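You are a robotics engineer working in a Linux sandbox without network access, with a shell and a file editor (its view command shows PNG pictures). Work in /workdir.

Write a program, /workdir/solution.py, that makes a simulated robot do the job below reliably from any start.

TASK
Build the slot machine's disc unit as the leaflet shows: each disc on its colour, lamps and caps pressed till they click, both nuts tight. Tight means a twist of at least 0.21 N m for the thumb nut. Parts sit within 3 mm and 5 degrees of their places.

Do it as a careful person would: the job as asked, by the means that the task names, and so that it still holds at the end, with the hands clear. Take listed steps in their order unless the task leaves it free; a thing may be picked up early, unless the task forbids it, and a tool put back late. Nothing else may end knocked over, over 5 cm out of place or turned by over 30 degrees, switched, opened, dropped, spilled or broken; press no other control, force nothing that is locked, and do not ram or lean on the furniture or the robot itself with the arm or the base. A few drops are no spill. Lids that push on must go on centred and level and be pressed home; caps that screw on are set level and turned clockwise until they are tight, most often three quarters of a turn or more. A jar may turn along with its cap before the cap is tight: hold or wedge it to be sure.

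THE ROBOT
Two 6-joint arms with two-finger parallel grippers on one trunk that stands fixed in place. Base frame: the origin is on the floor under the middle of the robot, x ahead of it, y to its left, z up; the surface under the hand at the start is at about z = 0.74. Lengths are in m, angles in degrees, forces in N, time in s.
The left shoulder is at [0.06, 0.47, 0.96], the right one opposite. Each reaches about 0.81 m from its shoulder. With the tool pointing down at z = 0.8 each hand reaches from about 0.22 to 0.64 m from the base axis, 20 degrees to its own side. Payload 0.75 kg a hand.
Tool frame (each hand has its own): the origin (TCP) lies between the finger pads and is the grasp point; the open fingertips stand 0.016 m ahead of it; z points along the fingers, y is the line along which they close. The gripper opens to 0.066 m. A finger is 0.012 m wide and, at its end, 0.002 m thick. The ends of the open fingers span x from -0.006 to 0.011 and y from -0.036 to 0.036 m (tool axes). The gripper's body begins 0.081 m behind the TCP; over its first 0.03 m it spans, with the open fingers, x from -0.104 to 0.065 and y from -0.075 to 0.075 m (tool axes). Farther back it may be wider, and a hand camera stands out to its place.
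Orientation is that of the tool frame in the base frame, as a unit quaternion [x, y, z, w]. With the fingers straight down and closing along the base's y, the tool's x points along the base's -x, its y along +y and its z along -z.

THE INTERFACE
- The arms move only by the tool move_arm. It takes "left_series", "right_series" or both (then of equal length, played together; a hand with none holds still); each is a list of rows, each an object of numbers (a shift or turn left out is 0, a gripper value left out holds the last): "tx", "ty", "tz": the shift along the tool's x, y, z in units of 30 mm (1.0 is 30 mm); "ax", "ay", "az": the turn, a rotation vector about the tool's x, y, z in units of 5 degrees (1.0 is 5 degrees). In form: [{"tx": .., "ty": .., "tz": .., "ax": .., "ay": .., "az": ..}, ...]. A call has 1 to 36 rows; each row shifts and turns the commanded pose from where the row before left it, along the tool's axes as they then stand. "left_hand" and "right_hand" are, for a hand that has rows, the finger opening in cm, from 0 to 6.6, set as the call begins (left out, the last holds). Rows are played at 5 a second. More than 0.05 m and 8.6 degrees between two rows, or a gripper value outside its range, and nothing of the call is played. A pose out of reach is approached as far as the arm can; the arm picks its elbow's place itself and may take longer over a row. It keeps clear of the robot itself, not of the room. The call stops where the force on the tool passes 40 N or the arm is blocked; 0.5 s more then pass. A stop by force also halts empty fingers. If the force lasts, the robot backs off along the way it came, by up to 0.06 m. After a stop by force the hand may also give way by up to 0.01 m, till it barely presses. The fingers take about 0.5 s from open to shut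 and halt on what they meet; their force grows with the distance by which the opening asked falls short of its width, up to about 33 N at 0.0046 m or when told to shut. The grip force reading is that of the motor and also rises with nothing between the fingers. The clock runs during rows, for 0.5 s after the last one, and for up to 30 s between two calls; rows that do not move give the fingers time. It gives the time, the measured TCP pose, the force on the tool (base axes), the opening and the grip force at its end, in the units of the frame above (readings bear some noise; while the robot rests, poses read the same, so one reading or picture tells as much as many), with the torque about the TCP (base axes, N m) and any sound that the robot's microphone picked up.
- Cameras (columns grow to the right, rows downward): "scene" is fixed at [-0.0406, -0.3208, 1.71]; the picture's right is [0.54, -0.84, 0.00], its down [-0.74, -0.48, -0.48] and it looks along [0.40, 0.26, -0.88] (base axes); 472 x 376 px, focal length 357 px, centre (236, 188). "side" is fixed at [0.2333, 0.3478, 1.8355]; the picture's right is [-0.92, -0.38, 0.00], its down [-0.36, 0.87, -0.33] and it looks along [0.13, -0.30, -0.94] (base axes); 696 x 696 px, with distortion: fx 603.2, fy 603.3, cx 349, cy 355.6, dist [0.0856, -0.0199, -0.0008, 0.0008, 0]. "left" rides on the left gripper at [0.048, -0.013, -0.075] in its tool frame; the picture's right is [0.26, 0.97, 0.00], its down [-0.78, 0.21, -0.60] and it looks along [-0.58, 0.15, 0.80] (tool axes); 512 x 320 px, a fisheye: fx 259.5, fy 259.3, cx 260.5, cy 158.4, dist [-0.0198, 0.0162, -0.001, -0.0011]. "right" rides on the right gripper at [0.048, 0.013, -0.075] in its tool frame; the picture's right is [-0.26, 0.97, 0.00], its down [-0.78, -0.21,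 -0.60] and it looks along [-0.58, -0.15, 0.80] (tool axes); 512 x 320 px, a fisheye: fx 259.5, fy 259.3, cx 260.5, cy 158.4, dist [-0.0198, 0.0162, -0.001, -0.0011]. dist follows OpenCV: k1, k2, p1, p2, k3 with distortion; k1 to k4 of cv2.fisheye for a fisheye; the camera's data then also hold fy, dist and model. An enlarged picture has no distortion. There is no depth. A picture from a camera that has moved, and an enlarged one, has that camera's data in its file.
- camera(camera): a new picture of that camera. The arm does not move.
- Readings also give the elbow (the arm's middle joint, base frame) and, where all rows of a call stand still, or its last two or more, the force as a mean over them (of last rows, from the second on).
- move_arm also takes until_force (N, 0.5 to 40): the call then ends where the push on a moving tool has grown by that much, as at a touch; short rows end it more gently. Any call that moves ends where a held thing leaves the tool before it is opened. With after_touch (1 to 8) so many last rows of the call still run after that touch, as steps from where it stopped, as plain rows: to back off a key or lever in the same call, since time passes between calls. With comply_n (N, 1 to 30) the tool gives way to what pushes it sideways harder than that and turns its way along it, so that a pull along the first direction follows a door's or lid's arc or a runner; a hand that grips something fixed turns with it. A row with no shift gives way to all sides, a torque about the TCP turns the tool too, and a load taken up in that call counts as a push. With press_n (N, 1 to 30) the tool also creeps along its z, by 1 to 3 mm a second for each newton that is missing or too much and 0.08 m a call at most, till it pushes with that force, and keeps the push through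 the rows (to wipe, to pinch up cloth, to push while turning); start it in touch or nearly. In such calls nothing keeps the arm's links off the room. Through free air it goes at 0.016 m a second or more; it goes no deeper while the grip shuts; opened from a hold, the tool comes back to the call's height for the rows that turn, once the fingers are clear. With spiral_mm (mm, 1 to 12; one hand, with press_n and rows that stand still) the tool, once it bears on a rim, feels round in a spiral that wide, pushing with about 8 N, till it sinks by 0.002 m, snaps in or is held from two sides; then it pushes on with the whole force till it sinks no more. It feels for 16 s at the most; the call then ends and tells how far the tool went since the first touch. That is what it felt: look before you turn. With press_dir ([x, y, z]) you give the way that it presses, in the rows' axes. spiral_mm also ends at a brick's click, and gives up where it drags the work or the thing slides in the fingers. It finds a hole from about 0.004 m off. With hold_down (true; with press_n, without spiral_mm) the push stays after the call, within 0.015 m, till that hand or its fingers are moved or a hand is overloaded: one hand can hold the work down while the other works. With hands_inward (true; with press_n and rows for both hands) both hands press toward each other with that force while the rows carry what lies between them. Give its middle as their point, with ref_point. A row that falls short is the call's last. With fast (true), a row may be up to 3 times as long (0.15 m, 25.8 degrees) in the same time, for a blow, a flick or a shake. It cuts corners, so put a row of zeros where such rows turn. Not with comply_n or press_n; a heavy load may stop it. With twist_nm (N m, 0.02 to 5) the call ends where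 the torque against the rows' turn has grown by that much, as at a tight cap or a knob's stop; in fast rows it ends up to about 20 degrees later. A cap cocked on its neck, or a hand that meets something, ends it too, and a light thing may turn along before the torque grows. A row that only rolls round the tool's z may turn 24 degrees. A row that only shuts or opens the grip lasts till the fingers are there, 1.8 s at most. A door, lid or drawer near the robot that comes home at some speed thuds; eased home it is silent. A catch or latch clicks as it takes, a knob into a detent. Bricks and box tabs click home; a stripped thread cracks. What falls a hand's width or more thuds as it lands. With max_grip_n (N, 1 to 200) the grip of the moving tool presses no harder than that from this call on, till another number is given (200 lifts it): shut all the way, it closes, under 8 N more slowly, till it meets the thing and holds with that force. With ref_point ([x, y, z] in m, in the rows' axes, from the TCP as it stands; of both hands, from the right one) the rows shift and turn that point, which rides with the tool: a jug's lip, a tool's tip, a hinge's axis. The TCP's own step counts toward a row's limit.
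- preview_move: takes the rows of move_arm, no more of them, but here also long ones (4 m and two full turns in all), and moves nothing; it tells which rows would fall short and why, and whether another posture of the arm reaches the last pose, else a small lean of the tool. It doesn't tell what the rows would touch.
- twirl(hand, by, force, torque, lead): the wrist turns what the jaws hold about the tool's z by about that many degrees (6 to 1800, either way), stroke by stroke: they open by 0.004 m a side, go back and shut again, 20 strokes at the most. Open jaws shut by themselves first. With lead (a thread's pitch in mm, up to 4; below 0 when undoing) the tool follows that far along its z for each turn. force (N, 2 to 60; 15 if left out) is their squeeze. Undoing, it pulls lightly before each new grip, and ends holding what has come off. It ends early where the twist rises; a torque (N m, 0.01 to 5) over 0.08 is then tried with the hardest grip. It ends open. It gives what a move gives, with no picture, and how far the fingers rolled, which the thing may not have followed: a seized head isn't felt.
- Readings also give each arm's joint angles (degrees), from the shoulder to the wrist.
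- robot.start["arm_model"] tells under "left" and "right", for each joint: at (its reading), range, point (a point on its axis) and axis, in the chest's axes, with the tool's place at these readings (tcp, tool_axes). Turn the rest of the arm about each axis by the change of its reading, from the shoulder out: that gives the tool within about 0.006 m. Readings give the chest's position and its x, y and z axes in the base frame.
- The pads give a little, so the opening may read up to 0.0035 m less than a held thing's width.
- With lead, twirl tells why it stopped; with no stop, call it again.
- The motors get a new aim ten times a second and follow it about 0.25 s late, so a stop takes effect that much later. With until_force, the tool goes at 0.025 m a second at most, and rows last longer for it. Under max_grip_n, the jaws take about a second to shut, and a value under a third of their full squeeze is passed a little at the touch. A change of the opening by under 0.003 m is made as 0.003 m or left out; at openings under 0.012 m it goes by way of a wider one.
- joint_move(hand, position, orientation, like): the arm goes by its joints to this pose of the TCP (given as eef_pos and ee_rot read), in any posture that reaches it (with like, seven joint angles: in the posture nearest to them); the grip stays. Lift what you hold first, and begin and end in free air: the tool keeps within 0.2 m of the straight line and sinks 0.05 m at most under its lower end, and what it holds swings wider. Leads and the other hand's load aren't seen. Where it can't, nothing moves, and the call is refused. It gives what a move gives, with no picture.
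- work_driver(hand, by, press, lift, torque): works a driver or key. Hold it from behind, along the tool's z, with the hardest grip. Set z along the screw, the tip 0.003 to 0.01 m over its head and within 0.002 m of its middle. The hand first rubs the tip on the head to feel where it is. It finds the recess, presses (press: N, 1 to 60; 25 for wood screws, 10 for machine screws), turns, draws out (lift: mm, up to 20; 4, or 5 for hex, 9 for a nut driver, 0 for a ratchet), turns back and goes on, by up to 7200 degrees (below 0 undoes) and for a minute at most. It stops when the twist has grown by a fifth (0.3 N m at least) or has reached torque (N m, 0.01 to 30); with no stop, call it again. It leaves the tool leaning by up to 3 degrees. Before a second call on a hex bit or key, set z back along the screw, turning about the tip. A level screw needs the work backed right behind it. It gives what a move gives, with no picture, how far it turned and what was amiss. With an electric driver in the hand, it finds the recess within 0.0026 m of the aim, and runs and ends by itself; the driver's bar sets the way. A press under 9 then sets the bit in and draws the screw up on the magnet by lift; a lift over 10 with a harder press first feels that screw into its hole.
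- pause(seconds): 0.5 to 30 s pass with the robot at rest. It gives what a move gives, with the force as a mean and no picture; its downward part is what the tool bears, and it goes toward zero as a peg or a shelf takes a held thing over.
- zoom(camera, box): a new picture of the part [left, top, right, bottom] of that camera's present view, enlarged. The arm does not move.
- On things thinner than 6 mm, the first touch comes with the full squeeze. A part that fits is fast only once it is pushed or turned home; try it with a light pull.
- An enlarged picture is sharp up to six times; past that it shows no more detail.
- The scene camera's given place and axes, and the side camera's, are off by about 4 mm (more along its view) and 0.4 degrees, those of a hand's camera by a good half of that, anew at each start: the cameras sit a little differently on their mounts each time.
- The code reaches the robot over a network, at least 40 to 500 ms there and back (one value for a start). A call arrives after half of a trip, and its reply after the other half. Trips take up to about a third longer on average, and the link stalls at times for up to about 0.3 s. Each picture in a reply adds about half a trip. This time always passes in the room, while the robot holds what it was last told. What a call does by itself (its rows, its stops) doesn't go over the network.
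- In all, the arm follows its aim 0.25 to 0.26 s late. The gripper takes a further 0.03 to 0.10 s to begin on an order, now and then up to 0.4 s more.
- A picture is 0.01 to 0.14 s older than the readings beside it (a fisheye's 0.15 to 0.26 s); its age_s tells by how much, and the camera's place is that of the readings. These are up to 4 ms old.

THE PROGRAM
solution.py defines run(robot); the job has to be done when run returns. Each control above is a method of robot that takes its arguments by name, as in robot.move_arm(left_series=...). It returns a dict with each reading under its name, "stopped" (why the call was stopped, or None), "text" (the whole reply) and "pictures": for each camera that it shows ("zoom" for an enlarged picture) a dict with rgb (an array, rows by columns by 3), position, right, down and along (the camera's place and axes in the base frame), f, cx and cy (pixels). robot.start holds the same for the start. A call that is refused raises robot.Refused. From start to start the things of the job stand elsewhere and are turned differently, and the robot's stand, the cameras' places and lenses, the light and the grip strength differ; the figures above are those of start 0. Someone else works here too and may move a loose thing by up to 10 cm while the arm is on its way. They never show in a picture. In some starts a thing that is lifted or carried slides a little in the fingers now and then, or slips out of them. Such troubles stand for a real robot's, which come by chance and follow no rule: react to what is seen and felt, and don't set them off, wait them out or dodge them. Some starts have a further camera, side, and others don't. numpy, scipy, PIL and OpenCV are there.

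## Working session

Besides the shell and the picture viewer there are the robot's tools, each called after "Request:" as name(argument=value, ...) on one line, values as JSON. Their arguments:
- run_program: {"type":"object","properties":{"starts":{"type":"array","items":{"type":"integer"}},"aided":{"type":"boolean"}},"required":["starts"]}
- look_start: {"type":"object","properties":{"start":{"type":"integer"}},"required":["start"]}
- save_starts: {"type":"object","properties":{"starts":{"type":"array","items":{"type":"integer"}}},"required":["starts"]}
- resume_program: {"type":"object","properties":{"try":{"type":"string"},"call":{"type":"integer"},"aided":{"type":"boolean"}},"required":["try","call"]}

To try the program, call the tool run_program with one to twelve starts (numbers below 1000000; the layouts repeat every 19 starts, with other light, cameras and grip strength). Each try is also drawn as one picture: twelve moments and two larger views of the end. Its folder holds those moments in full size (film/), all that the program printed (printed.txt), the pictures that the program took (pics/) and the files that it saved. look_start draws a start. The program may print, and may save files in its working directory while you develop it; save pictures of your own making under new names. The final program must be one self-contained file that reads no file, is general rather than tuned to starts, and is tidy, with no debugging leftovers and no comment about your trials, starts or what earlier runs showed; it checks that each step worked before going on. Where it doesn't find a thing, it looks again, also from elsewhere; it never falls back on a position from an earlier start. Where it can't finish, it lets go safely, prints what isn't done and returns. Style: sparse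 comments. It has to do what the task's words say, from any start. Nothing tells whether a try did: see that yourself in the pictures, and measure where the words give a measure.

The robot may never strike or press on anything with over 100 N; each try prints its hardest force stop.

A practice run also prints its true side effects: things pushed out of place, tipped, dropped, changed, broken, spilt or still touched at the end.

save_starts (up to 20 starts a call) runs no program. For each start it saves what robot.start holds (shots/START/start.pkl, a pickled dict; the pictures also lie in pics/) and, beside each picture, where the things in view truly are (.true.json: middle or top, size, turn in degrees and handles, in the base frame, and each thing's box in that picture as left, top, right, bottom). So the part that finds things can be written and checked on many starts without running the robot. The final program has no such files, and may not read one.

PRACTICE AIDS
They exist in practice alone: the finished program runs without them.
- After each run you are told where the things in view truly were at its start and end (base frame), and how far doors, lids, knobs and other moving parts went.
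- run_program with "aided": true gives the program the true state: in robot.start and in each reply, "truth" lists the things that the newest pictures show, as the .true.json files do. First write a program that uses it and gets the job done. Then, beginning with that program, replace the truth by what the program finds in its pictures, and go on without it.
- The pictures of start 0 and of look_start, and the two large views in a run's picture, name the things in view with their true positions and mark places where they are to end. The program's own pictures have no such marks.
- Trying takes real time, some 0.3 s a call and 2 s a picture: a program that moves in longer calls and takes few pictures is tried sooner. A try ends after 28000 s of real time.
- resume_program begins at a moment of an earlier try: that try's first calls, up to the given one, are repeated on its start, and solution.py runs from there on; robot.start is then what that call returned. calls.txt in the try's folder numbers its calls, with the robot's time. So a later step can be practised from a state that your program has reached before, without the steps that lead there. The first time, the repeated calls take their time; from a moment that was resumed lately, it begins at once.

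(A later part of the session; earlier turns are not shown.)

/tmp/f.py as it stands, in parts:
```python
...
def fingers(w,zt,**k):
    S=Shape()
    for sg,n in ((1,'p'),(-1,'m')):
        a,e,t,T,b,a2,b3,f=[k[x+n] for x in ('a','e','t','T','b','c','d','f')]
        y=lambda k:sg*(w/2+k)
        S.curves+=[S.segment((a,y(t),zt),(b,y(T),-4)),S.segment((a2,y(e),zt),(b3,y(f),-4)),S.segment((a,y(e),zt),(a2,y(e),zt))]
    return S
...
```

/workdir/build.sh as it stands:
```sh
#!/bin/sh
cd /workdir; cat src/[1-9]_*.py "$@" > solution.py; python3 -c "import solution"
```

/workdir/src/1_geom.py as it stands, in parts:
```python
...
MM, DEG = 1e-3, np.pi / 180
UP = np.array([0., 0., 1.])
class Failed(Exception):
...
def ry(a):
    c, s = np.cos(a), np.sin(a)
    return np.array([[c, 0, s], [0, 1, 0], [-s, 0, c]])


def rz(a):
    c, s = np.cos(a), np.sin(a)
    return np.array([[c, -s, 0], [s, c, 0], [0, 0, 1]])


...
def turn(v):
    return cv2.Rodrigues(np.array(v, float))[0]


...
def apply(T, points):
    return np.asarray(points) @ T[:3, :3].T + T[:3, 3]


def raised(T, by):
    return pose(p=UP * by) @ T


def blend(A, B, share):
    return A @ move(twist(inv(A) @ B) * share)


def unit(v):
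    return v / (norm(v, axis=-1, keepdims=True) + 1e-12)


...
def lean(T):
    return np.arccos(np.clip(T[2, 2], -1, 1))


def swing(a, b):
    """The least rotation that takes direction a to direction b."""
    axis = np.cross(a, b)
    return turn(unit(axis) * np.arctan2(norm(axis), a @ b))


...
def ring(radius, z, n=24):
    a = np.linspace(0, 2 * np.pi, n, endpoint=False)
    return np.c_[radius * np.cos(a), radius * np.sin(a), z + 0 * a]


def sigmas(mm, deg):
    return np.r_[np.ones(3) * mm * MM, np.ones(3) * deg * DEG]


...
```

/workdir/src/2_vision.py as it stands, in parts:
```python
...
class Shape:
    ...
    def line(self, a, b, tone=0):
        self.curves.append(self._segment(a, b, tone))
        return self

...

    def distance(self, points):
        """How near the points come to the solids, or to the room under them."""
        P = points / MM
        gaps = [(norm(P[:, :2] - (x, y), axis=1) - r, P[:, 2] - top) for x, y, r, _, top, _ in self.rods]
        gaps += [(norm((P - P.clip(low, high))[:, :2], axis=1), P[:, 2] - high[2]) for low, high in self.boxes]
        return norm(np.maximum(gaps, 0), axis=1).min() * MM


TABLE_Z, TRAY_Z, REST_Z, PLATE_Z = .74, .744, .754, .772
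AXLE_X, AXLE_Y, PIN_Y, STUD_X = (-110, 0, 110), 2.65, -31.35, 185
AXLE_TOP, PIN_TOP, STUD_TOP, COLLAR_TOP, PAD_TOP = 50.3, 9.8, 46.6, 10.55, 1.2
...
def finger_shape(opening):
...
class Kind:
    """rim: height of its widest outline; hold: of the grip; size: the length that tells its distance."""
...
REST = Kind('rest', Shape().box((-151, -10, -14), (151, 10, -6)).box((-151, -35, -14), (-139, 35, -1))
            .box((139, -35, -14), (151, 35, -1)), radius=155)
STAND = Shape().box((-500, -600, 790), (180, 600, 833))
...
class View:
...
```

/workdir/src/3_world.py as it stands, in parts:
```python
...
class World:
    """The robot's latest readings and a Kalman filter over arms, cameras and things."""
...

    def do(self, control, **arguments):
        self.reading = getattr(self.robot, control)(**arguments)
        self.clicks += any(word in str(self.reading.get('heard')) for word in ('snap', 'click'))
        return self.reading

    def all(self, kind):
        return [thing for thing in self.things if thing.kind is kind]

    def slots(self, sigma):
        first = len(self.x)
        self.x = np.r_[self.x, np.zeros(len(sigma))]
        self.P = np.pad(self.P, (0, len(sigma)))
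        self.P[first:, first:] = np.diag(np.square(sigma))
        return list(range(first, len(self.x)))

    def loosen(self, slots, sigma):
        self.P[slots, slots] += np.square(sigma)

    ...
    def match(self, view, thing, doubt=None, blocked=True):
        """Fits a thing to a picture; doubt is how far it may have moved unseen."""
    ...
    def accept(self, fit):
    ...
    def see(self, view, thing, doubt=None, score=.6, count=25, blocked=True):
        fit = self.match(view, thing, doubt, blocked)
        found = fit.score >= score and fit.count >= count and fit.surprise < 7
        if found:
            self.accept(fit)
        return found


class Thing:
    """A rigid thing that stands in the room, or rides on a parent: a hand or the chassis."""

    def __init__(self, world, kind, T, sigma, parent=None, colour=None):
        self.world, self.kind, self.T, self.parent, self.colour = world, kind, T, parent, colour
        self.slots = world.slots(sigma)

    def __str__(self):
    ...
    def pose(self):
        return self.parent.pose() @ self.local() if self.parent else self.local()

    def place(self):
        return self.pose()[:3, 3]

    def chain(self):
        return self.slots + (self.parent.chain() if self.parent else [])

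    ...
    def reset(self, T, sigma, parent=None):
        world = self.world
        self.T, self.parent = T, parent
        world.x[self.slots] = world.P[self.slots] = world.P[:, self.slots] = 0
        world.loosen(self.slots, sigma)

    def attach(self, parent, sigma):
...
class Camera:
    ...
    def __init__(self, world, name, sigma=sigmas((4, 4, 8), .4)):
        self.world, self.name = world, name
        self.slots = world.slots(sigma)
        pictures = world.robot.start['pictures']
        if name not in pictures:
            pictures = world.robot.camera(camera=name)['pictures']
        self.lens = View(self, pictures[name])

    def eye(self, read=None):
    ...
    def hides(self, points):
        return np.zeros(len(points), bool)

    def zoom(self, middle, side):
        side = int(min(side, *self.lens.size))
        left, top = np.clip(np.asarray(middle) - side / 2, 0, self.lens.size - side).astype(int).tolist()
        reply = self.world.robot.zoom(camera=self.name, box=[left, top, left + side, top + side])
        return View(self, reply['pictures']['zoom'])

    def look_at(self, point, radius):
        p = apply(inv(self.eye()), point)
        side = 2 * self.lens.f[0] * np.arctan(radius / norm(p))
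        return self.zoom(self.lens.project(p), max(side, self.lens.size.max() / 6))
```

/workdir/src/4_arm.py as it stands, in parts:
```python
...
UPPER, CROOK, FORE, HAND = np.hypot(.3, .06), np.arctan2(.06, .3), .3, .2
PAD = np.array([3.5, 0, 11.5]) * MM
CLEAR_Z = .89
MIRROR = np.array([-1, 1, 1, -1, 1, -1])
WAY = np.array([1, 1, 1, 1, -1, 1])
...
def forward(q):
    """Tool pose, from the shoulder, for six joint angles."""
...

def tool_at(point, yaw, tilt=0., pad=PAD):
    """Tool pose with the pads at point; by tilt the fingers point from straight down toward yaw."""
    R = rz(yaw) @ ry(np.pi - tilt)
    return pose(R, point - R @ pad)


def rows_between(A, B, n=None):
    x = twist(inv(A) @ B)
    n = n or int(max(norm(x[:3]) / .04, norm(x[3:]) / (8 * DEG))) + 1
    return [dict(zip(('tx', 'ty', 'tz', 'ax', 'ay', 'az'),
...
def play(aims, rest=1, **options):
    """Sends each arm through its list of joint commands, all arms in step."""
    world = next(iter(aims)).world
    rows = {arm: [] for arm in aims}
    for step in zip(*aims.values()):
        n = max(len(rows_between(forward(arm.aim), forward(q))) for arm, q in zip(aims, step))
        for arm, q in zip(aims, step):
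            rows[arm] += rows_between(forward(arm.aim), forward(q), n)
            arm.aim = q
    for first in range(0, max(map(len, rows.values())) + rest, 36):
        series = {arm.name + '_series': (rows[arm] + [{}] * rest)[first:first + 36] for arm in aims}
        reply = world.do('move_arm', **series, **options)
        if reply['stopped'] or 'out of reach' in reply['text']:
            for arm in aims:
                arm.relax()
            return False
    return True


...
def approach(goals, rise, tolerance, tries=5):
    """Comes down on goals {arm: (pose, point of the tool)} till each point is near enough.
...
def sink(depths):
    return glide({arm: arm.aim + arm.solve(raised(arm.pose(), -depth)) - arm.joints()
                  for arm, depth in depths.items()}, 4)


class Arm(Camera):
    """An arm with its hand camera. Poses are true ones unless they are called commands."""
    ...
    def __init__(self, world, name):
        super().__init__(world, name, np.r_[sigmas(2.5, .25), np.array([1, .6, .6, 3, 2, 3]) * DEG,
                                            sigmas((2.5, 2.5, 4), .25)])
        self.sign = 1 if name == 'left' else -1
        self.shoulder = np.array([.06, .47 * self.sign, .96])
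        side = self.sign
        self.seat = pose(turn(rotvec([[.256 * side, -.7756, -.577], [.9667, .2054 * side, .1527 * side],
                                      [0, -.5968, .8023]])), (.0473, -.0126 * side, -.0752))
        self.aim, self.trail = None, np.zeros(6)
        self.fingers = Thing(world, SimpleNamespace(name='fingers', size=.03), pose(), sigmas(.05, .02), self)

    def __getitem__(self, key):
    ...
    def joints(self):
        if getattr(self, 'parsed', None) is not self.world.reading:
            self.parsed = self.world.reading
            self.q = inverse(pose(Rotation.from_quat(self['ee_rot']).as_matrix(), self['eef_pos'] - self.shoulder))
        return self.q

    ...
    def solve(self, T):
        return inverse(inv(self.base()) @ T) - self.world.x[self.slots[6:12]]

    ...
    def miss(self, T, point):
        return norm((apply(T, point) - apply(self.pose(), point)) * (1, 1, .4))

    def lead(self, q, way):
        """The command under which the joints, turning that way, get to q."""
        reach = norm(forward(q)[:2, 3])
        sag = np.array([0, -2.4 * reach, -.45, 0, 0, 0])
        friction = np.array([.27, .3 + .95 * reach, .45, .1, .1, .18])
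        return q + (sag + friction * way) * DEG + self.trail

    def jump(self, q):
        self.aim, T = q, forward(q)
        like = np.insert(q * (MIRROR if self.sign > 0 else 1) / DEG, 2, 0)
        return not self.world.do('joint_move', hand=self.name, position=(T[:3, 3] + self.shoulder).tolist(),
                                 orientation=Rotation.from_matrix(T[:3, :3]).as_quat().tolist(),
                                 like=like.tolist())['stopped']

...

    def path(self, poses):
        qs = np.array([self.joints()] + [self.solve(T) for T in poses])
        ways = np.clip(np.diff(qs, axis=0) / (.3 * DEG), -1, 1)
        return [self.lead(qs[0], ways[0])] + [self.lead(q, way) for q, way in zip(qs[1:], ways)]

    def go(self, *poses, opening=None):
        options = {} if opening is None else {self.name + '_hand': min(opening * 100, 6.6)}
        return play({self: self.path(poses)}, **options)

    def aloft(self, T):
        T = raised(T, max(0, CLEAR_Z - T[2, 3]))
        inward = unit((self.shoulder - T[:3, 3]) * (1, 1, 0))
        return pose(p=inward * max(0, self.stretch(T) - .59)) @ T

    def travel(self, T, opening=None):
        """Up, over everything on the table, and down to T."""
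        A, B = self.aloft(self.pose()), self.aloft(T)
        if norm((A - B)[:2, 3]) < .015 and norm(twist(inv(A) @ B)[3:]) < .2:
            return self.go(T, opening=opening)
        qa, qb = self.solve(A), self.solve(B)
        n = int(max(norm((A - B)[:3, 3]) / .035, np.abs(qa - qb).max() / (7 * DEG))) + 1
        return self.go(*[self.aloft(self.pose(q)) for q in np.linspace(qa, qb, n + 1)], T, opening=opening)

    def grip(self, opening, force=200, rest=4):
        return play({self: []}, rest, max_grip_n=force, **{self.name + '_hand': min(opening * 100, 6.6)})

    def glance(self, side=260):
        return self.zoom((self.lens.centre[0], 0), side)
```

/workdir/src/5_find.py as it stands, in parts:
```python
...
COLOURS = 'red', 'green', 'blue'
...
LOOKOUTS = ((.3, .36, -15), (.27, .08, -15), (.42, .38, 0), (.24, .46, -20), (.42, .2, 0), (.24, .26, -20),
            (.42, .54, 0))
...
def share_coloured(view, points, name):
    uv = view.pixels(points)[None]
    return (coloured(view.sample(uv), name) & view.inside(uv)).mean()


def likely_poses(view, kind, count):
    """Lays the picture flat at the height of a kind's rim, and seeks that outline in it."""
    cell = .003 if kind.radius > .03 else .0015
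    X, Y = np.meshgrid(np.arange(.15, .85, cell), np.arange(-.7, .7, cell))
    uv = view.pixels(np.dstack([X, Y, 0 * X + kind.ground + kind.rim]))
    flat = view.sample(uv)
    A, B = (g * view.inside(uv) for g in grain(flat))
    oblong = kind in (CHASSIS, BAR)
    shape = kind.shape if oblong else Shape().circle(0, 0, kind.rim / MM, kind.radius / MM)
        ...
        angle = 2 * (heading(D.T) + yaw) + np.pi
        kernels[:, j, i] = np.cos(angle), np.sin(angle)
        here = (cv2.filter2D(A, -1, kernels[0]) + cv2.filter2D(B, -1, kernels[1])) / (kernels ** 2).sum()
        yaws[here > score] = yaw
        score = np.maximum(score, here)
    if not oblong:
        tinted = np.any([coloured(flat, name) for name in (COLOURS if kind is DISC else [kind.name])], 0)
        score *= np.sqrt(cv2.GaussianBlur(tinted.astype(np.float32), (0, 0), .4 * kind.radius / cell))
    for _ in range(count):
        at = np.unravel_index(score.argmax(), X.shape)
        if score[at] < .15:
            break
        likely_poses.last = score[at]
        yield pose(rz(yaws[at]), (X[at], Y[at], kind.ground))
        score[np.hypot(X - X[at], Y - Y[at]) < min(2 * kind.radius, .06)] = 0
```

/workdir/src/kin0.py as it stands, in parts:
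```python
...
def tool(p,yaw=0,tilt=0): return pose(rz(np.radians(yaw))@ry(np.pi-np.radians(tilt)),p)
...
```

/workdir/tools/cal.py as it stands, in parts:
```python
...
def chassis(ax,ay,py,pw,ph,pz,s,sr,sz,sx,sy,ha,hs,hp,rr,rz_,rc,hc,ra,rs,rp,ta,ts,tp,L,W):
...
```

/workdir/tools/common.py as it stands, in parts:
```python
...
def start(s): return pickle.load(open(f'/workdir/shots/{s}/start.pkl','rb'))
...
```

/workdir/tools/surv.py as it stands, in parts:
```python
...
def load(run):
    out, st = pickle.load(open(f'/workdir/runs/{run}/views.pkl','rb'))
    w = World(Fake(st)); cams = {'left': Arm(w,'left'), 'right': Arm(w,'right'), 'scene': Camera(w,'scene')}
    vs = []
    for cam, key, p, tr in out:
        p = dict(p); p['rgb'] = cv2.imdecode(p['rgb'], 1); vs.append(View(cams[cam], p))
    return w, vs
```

```bash
cd /workdir && python3 - <<'EOF'
p='src/5_find.py'; s=open(p).read()
s=s.replace("def likely_poses(view, kind, count):","def likely_poses(view, kind):")
s=s.replace("for _ in range(count):","for _ in range(kind.count + 2):")
s=s.replace("if score[at] < .15:","if score[at] < {CHASSIS: .25, BAR: .45, DISC: .4}.get(kind, .55):")
s=s.replace("        likely_poses.last = score[at]\n","")
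s+='''class Finder:
    """Seeks the things whose places aren't known, from one viewpoint after another."""

    def __init__(self, world, arms):
        self.world, self.arms = world, arms
        self.cameras = [Camera(world, name) for name in ('scene', 'side') if name in world.robot.start['pictures']]
        self.missing = [Thing(world, kind, colour=COLOURS[i] if kind is DISC else None)
                        for kind in (CHASSIS, BAR, DISC, LAMP, CAP, SPACER, NUT) for i in range(kind.count)]

    def lose(self, thing):
        if thing in self.world.things:
            self.world.things.remove(thing)
            self.missing.append(thing)

    def fixed_views(self):
        for arm in self.arms:
            arm.retire()
        for camera, y in product(self.cameras, (0, -.36, .36)):
            yield camera.look_at(np.array([.44, y, TRAY_Z]), .32)

    def hand_views(self, lookouts):
        for (x, y, tilt), arm in product(lookouts, self.arms):
            arm.other.retire()
            arm.travel(tool_at(np.array([x, y * arm.sign, .98]), 0, tilt * DEG), opening=WIDE)
            yield arm.picture()

    def seek(self, wanted):
        near, far = self.hand_views(LOOKOUTS[:3]), self.fixed_views()
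        views = chain(*((far, near) if wanted[0].kind is CHASSIS else (near, far)), self.hand_views(LOOKOUTS[3:]))
        for view in views:
            for kind in dict.fromkeys(thing.kind for thing in wanted if thing in self.missing):
                self.scan(view, kind)
            if not set(wanted) & set(self.missing):
                break

    def scan(self, view, kind):
        for T in likely_poses(view, kind):
            wanted = {thing.colour: thing for thing in self.missing if thing.kind is kind}
            top = apply(T, ring(min(kind.radius, .05), kind.rim))
            hidden = view.camera.hides(apply(inv(view.pose()), top)).mean() > .3
            taken = any(thing.distance(top) == 0 for thing in self.world.things
                        if thing.kind not in (BAR, REST) and not thing.parent)
            if wanted and not hidden and not taken:
                close = view.camera.look_at(top.mean(0), kind.radius + .025)
                any(self.confirm(close, thing, T) for thing in wanted.values())

    def confirm(self, view, thing, T):
        kind = thing.kind
        oblong = kind in (CHASSIS, BAR)
        thing.reset(T, sigmas((20, 20, .3 if kind.radius > .03 else 3), (.1, .1, 2 if oblong else .01)))
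        fit = self.world.match(view, thing)
        if fit.score < .65 or fit.count < (150 if oblong else 16) or norm(fit.x[:3]) > .02:
            return False
        top = apply(view.pose() @ fit.M, ring(.75 * min(kind.radius, .012), kind.height))
        if not oblong and share_coloured(view, top, thing.colour or kind.name) < .4:
            return False
        self.world.accept(fit)
        self.missing.remove(thing)
        self.world.things.append(thing)
        return True


'''
open(p,'w').write(s)

p='src/3_world.py'; s=open(p).read()
old=s[s.index("    def do(self"):s.index("    def all(self")]
s=s.replace(old,'''    def do(self, control, **arguments):
        reply = getattr(self.robot, control)(**arguments)
        self.clicks += any(word in str(reply.get('heard')) for word in ('snap', 'click'))
        if 'left_eef_pos' in reply:
            self.reading = reply
        return reply

''')
s=s.replace('''    def __init__(self, world, kind, T, sigma, parent=None, colour=None):
        self.world, self.kind, self.T, self.parent, self.colour = world, kind, T, parent, colour
        self.slots = world.slots(sigma)
''','''    def __init__(self, world, kind, parent=None, colour=None):
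        self.world, self.kind, self.T, self.parent, self.colour = world, kind, pose(), parent, colour
        self.slots = world.slots(sigmas(.05, .02))
''')
s=s.replace('''    def chain(self):
        return self.slots + (self''','''    def distance(self, points):
        return self.kind.shape.distance(apply(inv(self.pose()), points))

    def chain(self):
        return self.slots + (self''')
s=s.replace('''        pictures = world.robot.start['pictures']
        if name not in pictures:
            pictures = world.robot.camera(camera=name)['pictures']
        self.lens = View(self, pictures[name])
''','''        self.lens = View(self, world.robot.start['pictures'][name])
''')
s=s.replace("self.world.robot.zoom(camera=self.name, box","self.world.do('zoom', camera=self.name, box")
s=s.replace('''    def zoom(self, middle''','''    def picture(self):
        return View(self, self.world.do('camera', camera=self.name)['pictures'][self.name])

    def zoom(self, middle''')
open(p,'w').write(s)

p='src/4_arm.py'; s=open(p).read()
s=s.replace('''PAD = np.array([3.5, 0, 11.5]) * MM
CLEAR_Z = .89
''','''PAD, AXIS_PAD = np.array([[3.5, 0, 11.5], [.5, 0, 11.5]]) * MM
CLEAR_Z, WIDE = .89, .066
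LOWEST, HIGHEST = np.array([[-170, -100, 8, -150, 12, -166], [170, 68, 172, 150, 120, 166]]) * DEG
''')
s=s.replace('''def tool_at(point, yaw, tilt=0., pad=PAD):
    """Tool pose with the pads at point; by tilt the fingers point from straight down toward yaw."""
    R = rz(yaw) @ ry(np.pi - tilt)
    return pose(R, point - R @ pad)
''','''def tool_at(point, yaw, tilt=0., pad=PAD):
    """Tool pose with the pads at point; by tilt the fingers point from straight down toward yaw."""
    R = rz(yaw) @ ry(np.pi - tilt)
    return pose(R, point - R @ pad)


def about(point, R):
    return pose(R, point - R @ point)
''')
s=s.replace('''        self.aim, self.trail = None, np.zeros(6)
        self.fingers = Thing(world, SimpleNamespace(name='fingers', size=.03), pose(), sigmas(.05, .02), self)
''','''        self.home = tool_at(np.array([.33, .42 * side, 1]), -.2 * side)
        self.other = self.load = self.parsed = None
        self.aim, self.trail = self.joints(), np.zeros(6)
        self.fingers = Thing(world, Kind('fingers', None, size=30), self)
''')
s=s.replace("if getattr(self, 'parsed', None) is not","if self.parsed is not")
old=s[s.index("    def jump(self"):s.index("    def path(self")]
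s=s.replace(old,'''    def jump(self, q, or_rows=True):
        T = forward(q)
        like = np.insert(q * (MIRROR if self.sign > 0 else 1) / DEG, 2, 0)
        try:
            reply = self.world.do('joint_move', hand=self.name, position=(T[:3, 3] + self.shoulder).tolist(),
                                  orientation=Rotation.from_matrix(T[:3, :3]).as_quat().tolist(), like=like.tolist())
        except self.world.robot.Refused:
            return or_rows and play({self: [q]})
        self.aim = self.joints() if reply['stopped'] else q
        return not reply['stopped']

    def relax(self):
        self.jump(self.lead(self.joints(), 0), or_rows=False)

''')
s=s.replace('''            for arm in aims:
                arm.relax()
''','''            for arm in aims:
                arm.aim = arm.joints()
                arm.relax()
''')
old=s[s.index("    def aloft(self"):s.index("    def travel(self")]
s=s.replace(old,'''    def in_reach(self, T, stretch=.59):
        inward = unit((self.shoulder - T[:3, 3]) * (1, 1, 0))
        return pose(p=inward * max(0, self.stretch(T) - stretch)) @ T

    def aloft(self, T):
        return self.in_reach(raised(T, max(0, CLEAR_Z - T[2, 3])))

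    def lift(self, by):
        return self.go(raised(self.pose(), by / 3), self.in_reach(raised(self.pose(), by), .6))

''')
s=s.replace('''    def grip(self, opening''','''    def retire(self):
        if norm((self.pose() - self.home)[:3, 3]) > .1:
            self.travel(self.home)

    def holds(self):
        return abs(self['grip_width'] + .0015 - self.load.kind.width) < .0035

    def twist(self):
        return self['moment'] @ -self.pose()[:3, 2]

    def grip(self, opening''')
open(p,'w').write(s)
EOF
cat > src/6_plan.py <<'EOF'
# ---------------------------------------------------------------- choosing grips

TILTS = np.arange(-35, 46, 5) * DEG
HAND_OVER = 16
FINGER_POINTS = np.vstack([np.linspace(a, b, 5) for line in (
    [(8.3, 2.8, 16), (12.3, 11.6, -4), (24.4, 13, -40), (32, 23, -47), (26, 29, -59), (25, 35, -75)],
    [(3.5, 2.8, 16), (3.5, 11.6, -4), (3.5, 13, -40), (3, 29, -59)],
    [(-1.4, 2.8, 16), (-6, 11.6, -4), (-17, 13, -40), (-20, 29, -59), (-20, 35, -75)],
    [(8.3, 0, 16), (18, 2.5, -12), (32, 4.5, -49)],
    [(-1.4, 0, 16), (-12, 2.5, -12), (-22, 5.7, -42), (-30, 7, -70)]) for a, b in zip(line, line[1:])]) * MM
BODY_POINTS = np.array([*product((-104, -60, -20, 20), range(-75, 76, 15), [-81]),
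                        *product([66], range(-36, 37, 9), [-62, -80])]) * MM


def strain(arm, T):
    """How awkward a pose is for the arm."""
    stretch = arm.stretch(T)
    if stretch > .592:
        return np.inf
    q = arm.solve(T)
    if (q < LOWEST).any() or (q > HIGHEST).any():
        return np.inf
    excess = (stretch - .54) / .015, (.25 - stretch) / .02, (35 - q[4] / DEG) / 8, (np.pi - lean(T)) / (20 * DEG)
    return (np.maximum(excess, 0) ** 2).sum()


def room(world, points, but=None):
    middle = points.mean(0)
    return min([STAND.distance(points) - .003] + [
        thing.distance(points) for thing in world.things
        if thing is not but and norm((thing.place() - middle)[:2]) < thing.kind.radius + .15])


def crowding(arm, T, opening, but):
    """How near the opened hand comes to anything."""
    finger = FINGER_POINTS + (0, opening / 2, 0)
    points = apply(T, np.vstack([finger, finger * (1, -1, 1), BODY_POINTS]))
    gap = min(room(arm.world, points + UP * .004, but), points[:, 2].min() - TABLE_Z + .004)
    return (max(.008 - gap, 0) / .0018) ** 2 if gap > .001 else np.inf


def best_yaw(arm, part, foot, tilt, spare=.018):
    """Cost and yaw of the best grip with that tilt on a part that stands at foot."""
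    point, bearing = foot + UP * part.kind.hold, arm.bearing(foot)
    best = np.inf, bearing
    for cost, yaw in sorted((strain(arm, tool_at(point, bearing + a, tilt)) + a * a, bearing + a)
                            for a in np.arange(-105, 106, 15) * DEG):
        if cost < best[0]:
            best = min(best, (cost + crowding(arm, tool_at(point, yaw, tilt), part.kind.width + spare, part), yaw))
    return best


def best_span(arm, foot, tilt):
    """Cost and half angle of the best stroke with that tilt on a nut."""
    return min((max(strain(arm, tool_at(foot + UP * NUT.hold, arm.bearing(foot) + a, tilt)) for a in (-span, 0, span))
                + 12 / span + abs(tilt) / DEG / 2, span) for span in np.array([150, 90, 60, 40]) * DEG)


def grip_costs(arms, cost):
    return {(arm, tilt): cost(arm, tilt)[0] for arm, tilt in product(arms, TILTS)}


def best_grip(take, give):
    grip = min(take, key=lambda key: take[key] + give[key])
    return SimpleNamespace(cost=take[grip] + give[grip], arm=grip[0], tilt=grip[1], shelf=None)


def route(arms, parts, give, shelves):
    """The best part to take, and its grip; it goes by way of a shelf where no one grip serves."""
    def costs_at(part, foot):
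        return grip_costs(arms, lambda arm, tilt: best_yaw(arm, part, foot, tilt))

    takes = {part: costs_at(part, part.place()) for part in parts}
    plans = [(part, best_grip(take, give)) for part, take in takes.items()]
    if min(plan.cost for _, plan in plans) > HAND_OVER:
        for shelf in shelves:
            there = costs_at(parts[0], shelf)
            for part, take in takes.items():
                plan = best_grip(take, there)
                plan.cost, plan.shelf = plan.cost + HAND_OVER + best_grip(there, give).cost, shelf
                plans.append((part, plan))
    part, plan = min(plans, key=lambda item: item[1].cost)
    if plan.cost == np.inf:
        raise Failed(f'no grip brings the {part} to its place')
    return part, plan


EOF
cat > src/7_job.py <<'EOF'
# ---------------------------------------------------------------- the job

BAR_SEAT, BAR_GRIP_X, PITCH = 28.9, .176, 1.25 * MM
IN_HAND, SLID = sigmas(.7, (1.5, 1.5, 0)), sigmas(3, (8, 8, 0))
NUDGED, PUSHED = sigmas((.5, .5, 0), (0, 0, .1)), sigmas((5, 5, 0), (0, 0, 1.5))
# Twists in N m beyond the wrist's own friction.
TWIST_BITES, TWIST_ENOUGH, TWIST_WANTED = .14, .25, .32


class Seat:
    """Where a part belongs: over a peg at x, y that ends at top, with its foot at z (mm on the chassis)."""

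    def __init__(self, kind, x, y, top, z):
        self.kind, self.x, self.y, self.top, self.z = kind, x, y, top, z
        self.part, self.colour, self.clicked, self.idle_twists = None, None, False, []

    def __str__(self):
        return f'the {self.kind.name} at {self.x:+} mm along the chassis'


class Job:
    def __init__(self, robot):
        self.world = World(robot)
        self.arms = left, right = Arm(self.world, 'left'), Arm(self.world, 'right')
        left.other, right.other = right, left
        self.finder = Finder(self.world, self.arms)
        self.chassis, self.bar = self.finder.missing[:2]
        self.rest = Thing(self.world, REST)
        self.vacated = []
        self.seats = [Seat(kind, x, y, top, z) for kind, xs, y, top, z in (
            (LAMP, AXLE_X, PIN_Y, PIN_TOP, 2.2), (DISC, AXLE_X, AXLE_Y, AXLE_TOP, 11.3),
            (CAP, AXLE_X, AXLE_Y, AXLE_TOP, 40.8), (SPACER, (-STUD_X, STUD_X), PIN_Y, STUD_TOP, .7),
            (BAR, [0], PIN_Y, STUD_TOP, BAR_SEAT), (NUT, (-STUD_X, STUD_X), PIN_Y, STUD_TOP, 35.1)) for x in xs]

    def attempt(self, step, *arguments):
        for _ in range(4):
            try:
                step(*arguments)
                return True
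            except (Failed, self.world.robot.Refused) as trouble:
                print('Trouble:', trouble)
                self.free_hands()
        return False

    def free_hands(self):
        for arm in self.arms:
            try:
                if arm.load and arm.holds():
                    arm.lift(.04)
                    self.set_down(arm, self.vacated[-1])
            except (Failed, self.world.robot.Refused):
                pass
            if arm.load:
                self.finder.lose(arm.load)
                arm.grip(arm.load.kind.width + .012)
                arm.load = None
            arm.retire()

    # ------------------------------------------------------------ looking

    def survey(self):
        for arm in self.arms:
            arm.jump(arm.solve(arm.home))
        self.need([self.chassis])
        votes = sum(self.calibrate(arm) for arm in self.arms)
        order = max(permutations(range(3)), key=lambda p: votes[range(3), p].sum())
        if np.median(votes[range(3), order]) < .3:
            self.finder.lose(self.chassis)
            raise Failed('the colours round the axles are unclear')
        for seat, i in zip([seat for seat in self.seats if seat.kind is DISC], order):
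            seat.colour = COLOURS[i]
        self.finder.seek(list(self.finder.missing))
        self.need([self.bar])
        self.rest.reset(self.bar.pose(), sigmas(1, .1))
        self.world.things.append(self.rest)

    def calibrate(self, arm):
        """Learns the arm's errors from its fingers and the chassis; gives the colours seen at the axles."""
        arm.other.retire()
        for opening in (.03, WIDE):
            arm.grip(opening)
            arm.fingers.kind.shape = finger_shape(arm['grip_width'])
            self.world.see(arm.zoom((256, 120), 200), arm.fingers, blocked=False)
        side = arm.sign * np.sign(self.chassis.pose()[1, 0])
        votes = []
        for x, spin, tilt in ((130, 0, .15), (110, .7, .3), (60, .3, .25), (140, -.3, .1)):
            point = self.point(side * x, 0, 98 if votes else 148) - (.02, 0, 0)
            arm.travel(arm.in_reach(tool_at(point, arm.bearing(point), tilt) @ pose(rz(spin * arm.sign)), .575))
            view = arm.glance()
            if self.world.see(view, self.chassis, score=.7, count=150):
                votes.append([[share_coloured(view, self.point(x, AXLE_Y, 1) + ring(.0115, 0), colour)
                               for colour in COLOURS] for x in AXLE_X])
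            if len(votes) == 2:
                return np.sum(votes, 0)
        self.finder.lose(self.chassis)
        raise Failed(f'the {arm.name} camera does not make out the chassis')

    def need(self, things):
        """Those of the things whose places are known, after a search if there are none."""
        if not set(things) & set(self.world.things):
            self.finder.seek(things)
        found = [thing for thing in things if thing in self.world.things]
        if not found:
            raise Failed(f'no {things[0]} is to be seen')
        return found

    def point(self, x, y, z):
        return apply(self.chassis.pose(), np.array([x, y, z]) * MM)

    def height(self, point):
        return apply(inv(self.chassis.pose()), point)[2] / MM

    def see_loose(self, view, part, doubt=NUDGED):
        if not any(self.world.see(view, part, d) for d in (doubt, PUSHED)):
            self.finder.lose(part)
            raise Failed(f'the {part} is not where it was')

    def see_load(self, arm, side=None):
        part = arm.load
        view = arm.glance(side or {DISC: 320, BAR: 260}.get(part.kind, 220))
        spin = sigmas(0, (0, 0, part.kind is BAR))
        if not (arm.holds() and any(self.world.see(view, part, doubt + spin) for doubt in (IN_HAND, SLID))):
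            raise Failed(f'the {part} has slipped')
        return view

    def see_chassis(self, view):
        """Fits the chassis and the large parts on it; false if the picture gainsays its place."""
        found = any(self.world.see(view, self.chassis, doubt, score, count)
                    for doubt, score, count in ((NUDGED, .55, 25), (PUSHED, .75, 80)))
        for part in self.world.all(DISC) + self.world.all(BAR):
            if part.parent is self.chassis:
                found |= self.world.see(view, part, sigmas(.15, (.2, .2, 0)) if part.kind is DISC else None, count=50)
        return found

    def see_seated(self, arm, seat, highest):
        """Checks that the part is on its peg; gives how high it stands over its seat (mm)."""
        part, view = seat.part, arm.glance(320 if seat.kind is DISC else 220)
        self.see_chassis(view)
        seen = any(self.world.see(view, part, doubt) for doubt in (IN_HAND / 2, SLID))
        x, y, z = part.local()[:3, 3] / MM - (seat.x, seat.y, seat.z)
        if not seen or np.hypot(x, y) > 4 or z > highest:
            seat.part = None
            self.finder.lose(part)
            raise Failed(f'{seat} is not on its peg')
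        return z

    # ------------------------------------------------------------ one part, one hand

    def shelves(self, kind):
        """Free level spots on which a part can change hands."""
        spots = list(self.vacated)
        if self.bar in self.world.things and not self.bar.parent:
            spots += [apply(self.bar.pose(), (x, 0, BAR.height)) for x in (-.15, -.07, -.04, .04, .07, .15)]
        for x in np.linspace(-.1, .1, 5):
            near = apply(self.rest.pose(), (x, 0, 0))
            far = apply(self.chassis.pose(), apply(inv(self.chassis.pose()), near).clip((-.2, -.065, 0), (.2, .065, 0)))
            spots.append(np.r_[(.55 * near + .45 * far)[:2], TABLE_Z])
        rim = ring(kind.radius, .012)
        return [spot for spot in spots if room(self.world, spot + rim) > .011 and STAND.distance(spot + rim) > .02]

    def fetch(self, seat):
        """Gets a fitting part into a hand that can bring it to the seat."""
        mounted = [other.part for other in self.seats]
        parts = self.need([thing for thing in self.world.things + self.finder.missing
                           if thing.kind is seat.kind and thing.colour == seat.colour and thing not in mounted])
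        foot = self.point(seat.x, seat.y, seat.z)
        give = grip_costs(self.arms, lambda arm, tilt: best_span(arm, foot, tilt) if seat.kind is NUT
                          else best_yaw(arm, parts[0], foot, tilt, .012))
        part, plan = route(self.arms, parts, give, self.shelves(seat.kind))
        if plan.shelf is not None:
            self.pick(plan.arm, part, plan.tilt)
            self.set_down(plan.arm, plan.shelf)
            part, plan = route(self.arms, [part], give, [])
        self.pick(plan.arm, part, plan.tilt)
        return plan.arm

    def pick(self, arm, part, tilt):
        kind, yaw = part.kind, best_yaw(arm, part, part.place(), tilt)[1]
        pad = AXIS_PAD if kind is NUT and tilt == 0 else PAD

        def grip():
            return tool_at(part.place() + UP * kind.hold, yaw, tilt, pad)

        arm.other.retire()
        arm.travel(arm.in_reach(raised(grip(), .04)), opening=kind.width + .018)
        self.see_loose(arm.look_at(part.place(), kind.radius + .025), part)
        for _ in range(2):
            approach({arm: (grip(), pad)}, kind.height - kind.hold + .008, .0012, 3)
            arm.relax()
            self.see_loose(arm.look_at(part.place() + UP * kind.hold, kind.radius + .02), part)
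            if arm.miss(grip(), pad) < .002:
                break
        else:
            raise Failed(f'the hand does not get to the {part}')
        if part.place()[2] < REST_Z:
            self.vacated.append(part.place())
        self.close_on(arm, part)
        arm.tilt = tilt
        arm.lift(.04)
        if not arm.holds():
            raise Failed(f'the {part} has slipped')

    def close_on(self, arm, part, force=200):
        arm.grip(0, 8, 6)
        arm.grip(0, force, 3)
        arm.load = part
        part.attach(arm, IN_HAND)
        if not arm.holds():
            raise Failed(f'the fingers missed the {part}')

    def let_go(self, arm, parent):
        part, arm.load = arm.load, None
        part.attach(parent, IN_HAND)
        arm.relax()
        arm.grip(part.kind.width + .012)

    def carrying(self, arm, foot, yaw):
        """The tool pose that has the load upright at foot, and that foot in the tool."""
        held = arm.load.local()
        R = tool_at(foot, yaw, arm.tilt)[:3, :3]
        R = swing(R @ held[:3, 2], self.chassis.pose()[:3, 2]) @ R
        return pose(R, foot - R @ held[:3, 3]), held[:3, 3]

    def set_down(self, arm, spot):
        part = arm.load
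        yaw = best_yaw(arm, part, spot, arm.tilt)[1]
        on_bar = spot[2] > REST_Z
        local = apply(inv(self.bar.pose()), spot)
        arm.travel(arm.in_reach(self.carrying(arm, spot + UP * .05, yaw)[0]))
        view = self.see_load(arm, 320)
        if on_bar:
            self.see_loose(view, self.bar)
            spot = apply(self.bar.pose(), local)
        approach({arm: self.carrying(arm, spot + UP * .003, yaw)}, .01, .002, 2)
        self.see_load(arm)
        sink({arm: part.place()[2] - spot[2] + .002})
        self.let_go(arm, None)
        part.reset(pose(p=(*part.place()[:2], spot[2])), sigmas(1, (.2, .2, .01)))
        arm.lift(.04)

    def thread(self, arm, seat):
        """Lowers the load over the seat's peg, as far as a light push takes it."""
        part, foot = arm.load, self.point(seat.x, seat.y, seat.z)
        yaw = arm.bearing(foot) + .6 if seat.kind is NUT else best_yaw(arm, part, foot, arm.tilt, .012)[1]

        def goal(z):
            return self.carrying(arm, self.point(seat.x, seat.y, z), yaw)

        arm.travel(arm.in_reach(goal(AXLE_TOP + 20)[0]))
        if not self.see_chassis(self.see_load(arm, 320)):
            self.finder.lose(self.chassis)
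            raise Failed('the chassis is not where it was')
        for i in range(6):
            approach({arm: goal(seat.top + 2)}, .01, .0005, 4)
            self.see_chassis(self.see_load(arm))
            if arm.miss(*goal(seat.top + 2)) < .0008 + .0002 * i:
                sink({arm: (self.height(part.place()) - seat.top + 4) * MM})
                if self.height(part.place()) < seat.top - 2:
                    break
        else:
            raise Failed(f'{seat} does not go over its peg')
        self.lower({arm: part.place()}, seat.top - 4 if seat.kind is NUT else seat.z)

    def lower(self, feet, z):
        depths = {arm: (self.height(foot) - z + 2.5) * MM for arm, foot in feet.items()}
        n = int(max(depths.values()) / .013) + 1
        for _ in range(n):
            sink({arm: depth / n for arm, depth in depths.items()})

    def press(self, arm, forces, done):
        for force in forces:
            if done() or self.world.do('move_arm', **{arm.name + '_series': [{}] * 9}, press_n=force,
                                       press_dir=(-arm.pose()[2, :3]).tolist())['stopped']:
                break
        return done()

    def push_home(self, seat):
        """Presses on top of the part with the shut fingertips."""
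        part, clicks = seat.part, self.world.clicks
        top = part.place() + UP * part.kind.height
        costs = grip_costs(self.arms, lambda arm, tilt: best_yaw(arm, part, top, tilt))
        arm, tilt = min(costs, key=costs.get)
        tip = np.array([3.5 + np.clip(tilt / DEG / 2, -4.5, 4.5), 0, 16]) * MM
        T = tool_at(top + UP * .003, best_yaw(arm, part, top, tilt)[1], tilt, tip)
        arm.other.retire()
        arm.travel(arm.in_reach(raised(T, .03)))
        arm.grip(0 if seat.kind in (LAMP, CAP) else .012)
        self.see_seated(arm, seat, 50)
        approach({arm: (T, tip)}, .008, .0007, 4)
        self.lower({arm: part.place() + UP * .003}, seat.z)
        seat.clicked = self.press(arm, (14, 19, 24, 28, 30), lambda: self.world.clicks > clicks)
        arm.relax()
        arm.lift(.03)
        arm.grip(part.kind.width + .012)
        return arm

    def mount(self, seat):
        self.need([self.chassis])
        if seat.kind is BAR:
            return self.mount_bar(seat)
        if seat.kind is NUT:
            return self.mount_nut(seat)
        snaps = seat.kind in (LAMP, CAP)
        if seat.part:
            arm = self.push_home(seat)
            snaps = False
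        else:
            arm, clicks = self.fetch(seat), self.world.clicks
            self.thread(arm, seat)
            seat.part = arm.load
            seat.clicked = self.press(arm, (13, 18, 23, 27), lambda: self.world.clicks > clicks if snaps
                                      else self.height(seat.part.place()) < seat.z + 1.5)
            self.let_go(arm, self.chassis)
            arm.lift(.03)
        proud = self.see_seated(arm, seat, seat.top - seat.z - 1)
        if proud > (1.6 if seat.clicked else 1) or snaps and not seat.clicked:
            raise Failed(f'{seat} is not home yet')

    # ------------------------------------------------------------ the bar, with both hands

    def bar_on_studs(self, z, flip):
        return self.chassis.pose() @ pose(rz(flip), np.array([0, PIN_Y, z]) * MM)

    def bar_grip(self, arm, flip):
        """The tool's pose on the bar, and the hole at its end; the hand leans where it lacks room."""
        end = arm.sign * np.sign(self.bar.pose()[1, 0])
        point = np.array([end * BAR_GRIP_X, 0, BAR.hold])
        costs = []
        for tilt, roll in product(np.arange(-10, 31, 10) * DEG, np.arange(-24, 25, 3) * DEG):
            pad = PAD - UP * abs(roll) * .003
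            G = about(point, turn((roll, 0, 0))) @ tool_at(point, np.pi * (end > 0), tilt, pad)
            costs.append((sum(strain(arm, B @ G) + crowding(arm, B @ G, BAR.width + .009, self.bar) + 10 * roll ** 2
                              for B in (self.bar.pose(), self.bar_on_studs(BAR_SEAT, flip))), G))
        cost, G = min(costs, key=lambda item: item[0])
        if cost == np.inf:
            raise Failed(f'the {arm.name} hand has no grip on the bar')
        return G, np.array([end * STUD_X * MM, 0, 0])

    def mount_bar(self, seat):
        bar, = self.need([self.bar])
        flip = np.pi * (bar.pose()[:3, 0] @ self.chassis.pose()[:3, 0] < 0)
        grips, holes = ({arm: value for arm, value in zip(self.arms, values)}
                        for values in zip(*[self.bar_grip(arm, flip) for arm in self.arms]))
        for arm, G in grips.items():
            arm.travel(raised(bar.pose() @ G, .04), opening=BAR.width + .009)
            self.see_loose(arm.glance(), bar, PUSHED / 2)
        for arm, G in grips.items():
            approach({arm: (raised(bar.pose() @ G, .012), PAD)}, .01, .001, 4)
            self.see_loose(arm.glance(), bar)
        for arm, G in grips.items():
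            sink({arm: (arm.pose() - bar.pose() @ G)[2, 3]})
            arm.relax()
        for force, rest in ((8, 6), (200, 3)):
            play({arm: [] for arm in self.arms}, rest, left_hand=0, right_hand=0, max_grip_n=force)
        origin = bar.pose()
        self.finder.lose(bar)
        for arm in self.arms:
            arm.load = Thing(self.world, BAR)
            arm.load.reset(inv(arm.pose()) @ origin, sigmas(.7, 1), arm)
        try:
            self.thread_bar(origin, holes, flip)
            bar.reset(inv(self.chassis.pose()) @ self.bar_on_studs(BAR_SEAT, flip), sigmas(1, .3), self.chassis)
        except Failed:
            self.carry_bar(self.arms[0].load.pose(), origin)
            raise
        finally:
            for arm in self.arms:
                arm.load = None
                arm.relax()
            play({arm: [] for arm in self.arms}, 4, left_hand=4.5, right_hand=4.5)
            for arm in self.arms:
                arm.lift(.04)
            self.finder.missing.remove(bar)
            self.world.things.append(bar)
        for arm in self.arms:
            view = arm.glance()
            self.see_loose(view, bar)
            self.see_chassis(view)
        if max(norm(apply(bar.pose() - self.bar_on_studs(BAR_SEAT, flip), hole)) for hole in holes.values()) > .0025:
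            raise Failed('the bar does not lie on the spacers')
        seat.part = bar

    def carry_bar(self, start, goal):
        high = [raised(B, .857 - B[2, 3]) for B in (start, goal)]
        way = [blend(start, high[0], .3), *[blend(*high, share) for share in np.linspace(0, 1, 9)], goal]
        play({arm: arm.path([B @ inv(arm.load.local()) for B in way]) for arm in self.arms})

    def thread_bar(self, origin, holes, flip):
        def look():
            found = []
            for arm in self.arms:
                view = self.see_load(arm)
                self.world.things.append(arm.load)
                found.append(self.see_chassis(view))
                self.world.things.pop()
            return any(found)

        def feet():
            return {arm: apply(arm.load.pose(), hole) for arm, hole in holes.items()}

        def goals():
            return {arm: (self.bar_on_studs(STUD_TOP + 2.5, flip) @ inv(arm.load.local()),
                          apply(arm.load.local(), hole)) for arm, hole in holes.items()}

        self.carry_bar(origin, self.bar_on_studs(66, flip))
        if not look():
            self.finder.lose(self.chassis)
            raise Failed('the chassis is not where it was')
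        for i in range(6):
            for arm in self.arms:
                arm.jump(arm.aim)
            approach(goals(), .01, .0009, 3)
            look()
            if all(arm.miss(*goal) < .0012 + .0003 * i for arm, goal in goals().items()):
                sink({arm: (self.height(foot) - STUD_TOP + 4.5) * MM for arm, foot in feet().items()})
                if max(map(self.height, feet().values())) < STUD_TOP - 2:
                    return self.lower(feet(), BAR_SEAT)
        raise Failed('the bar does not go over the studs')

    # ------------------------------------------------------------ the nuts

    def mount_nut(self, seat):
        foot = self.point(seat.x, seat.y, seat.z)
        costs = grip_costs(self.arms, lambda arm, tilt: best_span(arm, foot, tilt))
        arm, tilt = min(costs, key=costs.get)
        span = best_span(arm, foot, tilt)[1]
        if seat.part:
            arm.other.retire()
            arm.travel(arm.in_reach(tool_at(foot + UP * .045, arm.bearing(foot), tilt)), opening=NUT.width + .012)
        else:
            arm = self.fetch(seat)
            self.thread(arm, seat)
            seat.part = arm.load
            self.wind(arm, seat, .6 + best_span(arm, foot, arm.tilt)[1])
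        heights = []
        while True:
            heights.append(self.see_seated(arm, seat, 10))
            remaining = heights[-1] * MM / PITCH * 2 * np.pi
            if remaining < 120 * DEG:
                return self.tighten(arm, seat, tilt, min(span, 75 * DEG))
            if len(heights) > 4 and heights[-1] > heights[-5] - .4:
                raise Failed(f'{seat} does not run down')
            by = min(2 * span, remaining - 60 * DEG)
            self.regrip(arm, seat.part, by / 2, tilt, AXIS_PAD, 15)
            self.wind(arm, seat, by)

    def regrip(self, arm, nut, back, tilt, pad, force):
        G = tool_at(nut.place() + UP * NUT.hold, arm.bearing(nut.place()) + back, tilt, pad)
        arm.jump(arm.lead(arm.solve(raised(arm.pose(), .016)), -WAY))
        approach({arm: (G, pad)}, .012, .0008, 4)
        arm.relax()
        self.close_on(arm, nut, force)

    def screwing(self, arm, angles):
        """The commands that turn the held nut clockwise by these angles."""
        T, axis = arm.pose(), arm.load.place()
        return [arm.aim - arm.joints() + arm.solve(raised(about(axis, rz(-a)) @ T, -a / 2 / np.pi * PITCH))
                for a in angles]

    def wind(self, arm, seat, by):
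        commands = self.screwing(arm, np.linspace(0, by, int(by / (7.5 * DEG)) + 2)[1:])
        for half in np.array_split(commands, 2):
            if not play({arm: half}, 0):
                break
            seat.idle_twists.append(arm.twist())
        self.leave_nut(arm, seat)

    def leave_nut(self, arm, seat):
        z = np.clip(self.height(seat.part.place()), seat.z, seat.top)
        self.let_go(arm, self.chassis)
        seat.part.reset(pose(p=np.array([seat.x, seat.y, z]) * MM), sigmas((.3, .3, 1), .3), self.chassis)
        self.world.loosen(self.chassis.slots, 2 * NUDGED)

    def tighten(self, arm, seat, tilt, span):
        """Turns in small steps till the twist is high enough, with a new grip when the pads slip."""
        idle, most, bites = np.median(seat.idle_twists), 0, 0
        for _ in range(10):
            self.regrip(arm, seat.part, span, tilt, PAD, 200)
            if bites >= 3:
                self.world.do('move_arm', **{arm.name + '_series': [{'az': 4}]}, ref_point=PAD.tolist(), fast=True)
                arm.relax()
            twists, biting = [0], 0
            for q in self.screwing(arm, np.arange(4.5 * DEG, 2 * span, 4.5 * DEG)):
                arm.jump(q)
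                twists.append(arm.twist() - idle)
                felt = np.mean(twists[-2:])
                most = max(most, felt)
                biting += biting > 0 or felt > TWIST_BITES
                if biting > 3 or most > TWIST_WANTED or not arm.holds():
                    break
            bites += biting > 0
            self.leave_nut(arm, seat)
            proud = self.see_seated(arm, seat, 10)
            if most > TWIST_WANTED or bites >= 5:
                break
        if most < TWIST_ENOUGH or proud > 1:
            raise Failed(f'{seat} is not tight')
        arm.lift(.03)


def run(robot):
    job = Job(robot)
    left = list(job.seats)
    if job.attempt(job.survey):
        while left and job.attempt(job.mount, left[0]):
            left.pop(0)
    job.free_hands()
    print('Not done: ' + '; '.join(map(str, left)) if left else 'The disc unit is built.')
EOF
./build.sh; python3 - <<'EOF'
import pickle
c=pickle.load(open('/workdir/runs/010_start17/calls.pkl','rb'))
print([(n,name,r.get('heard')) for n,name,k,r in c if r.get('heard')])
EOF
```

```text
[(48, 'move_arm', 'snap'), (77, 'move_arm', 'snap'), (145, 'move_arm', 'snap')]
```

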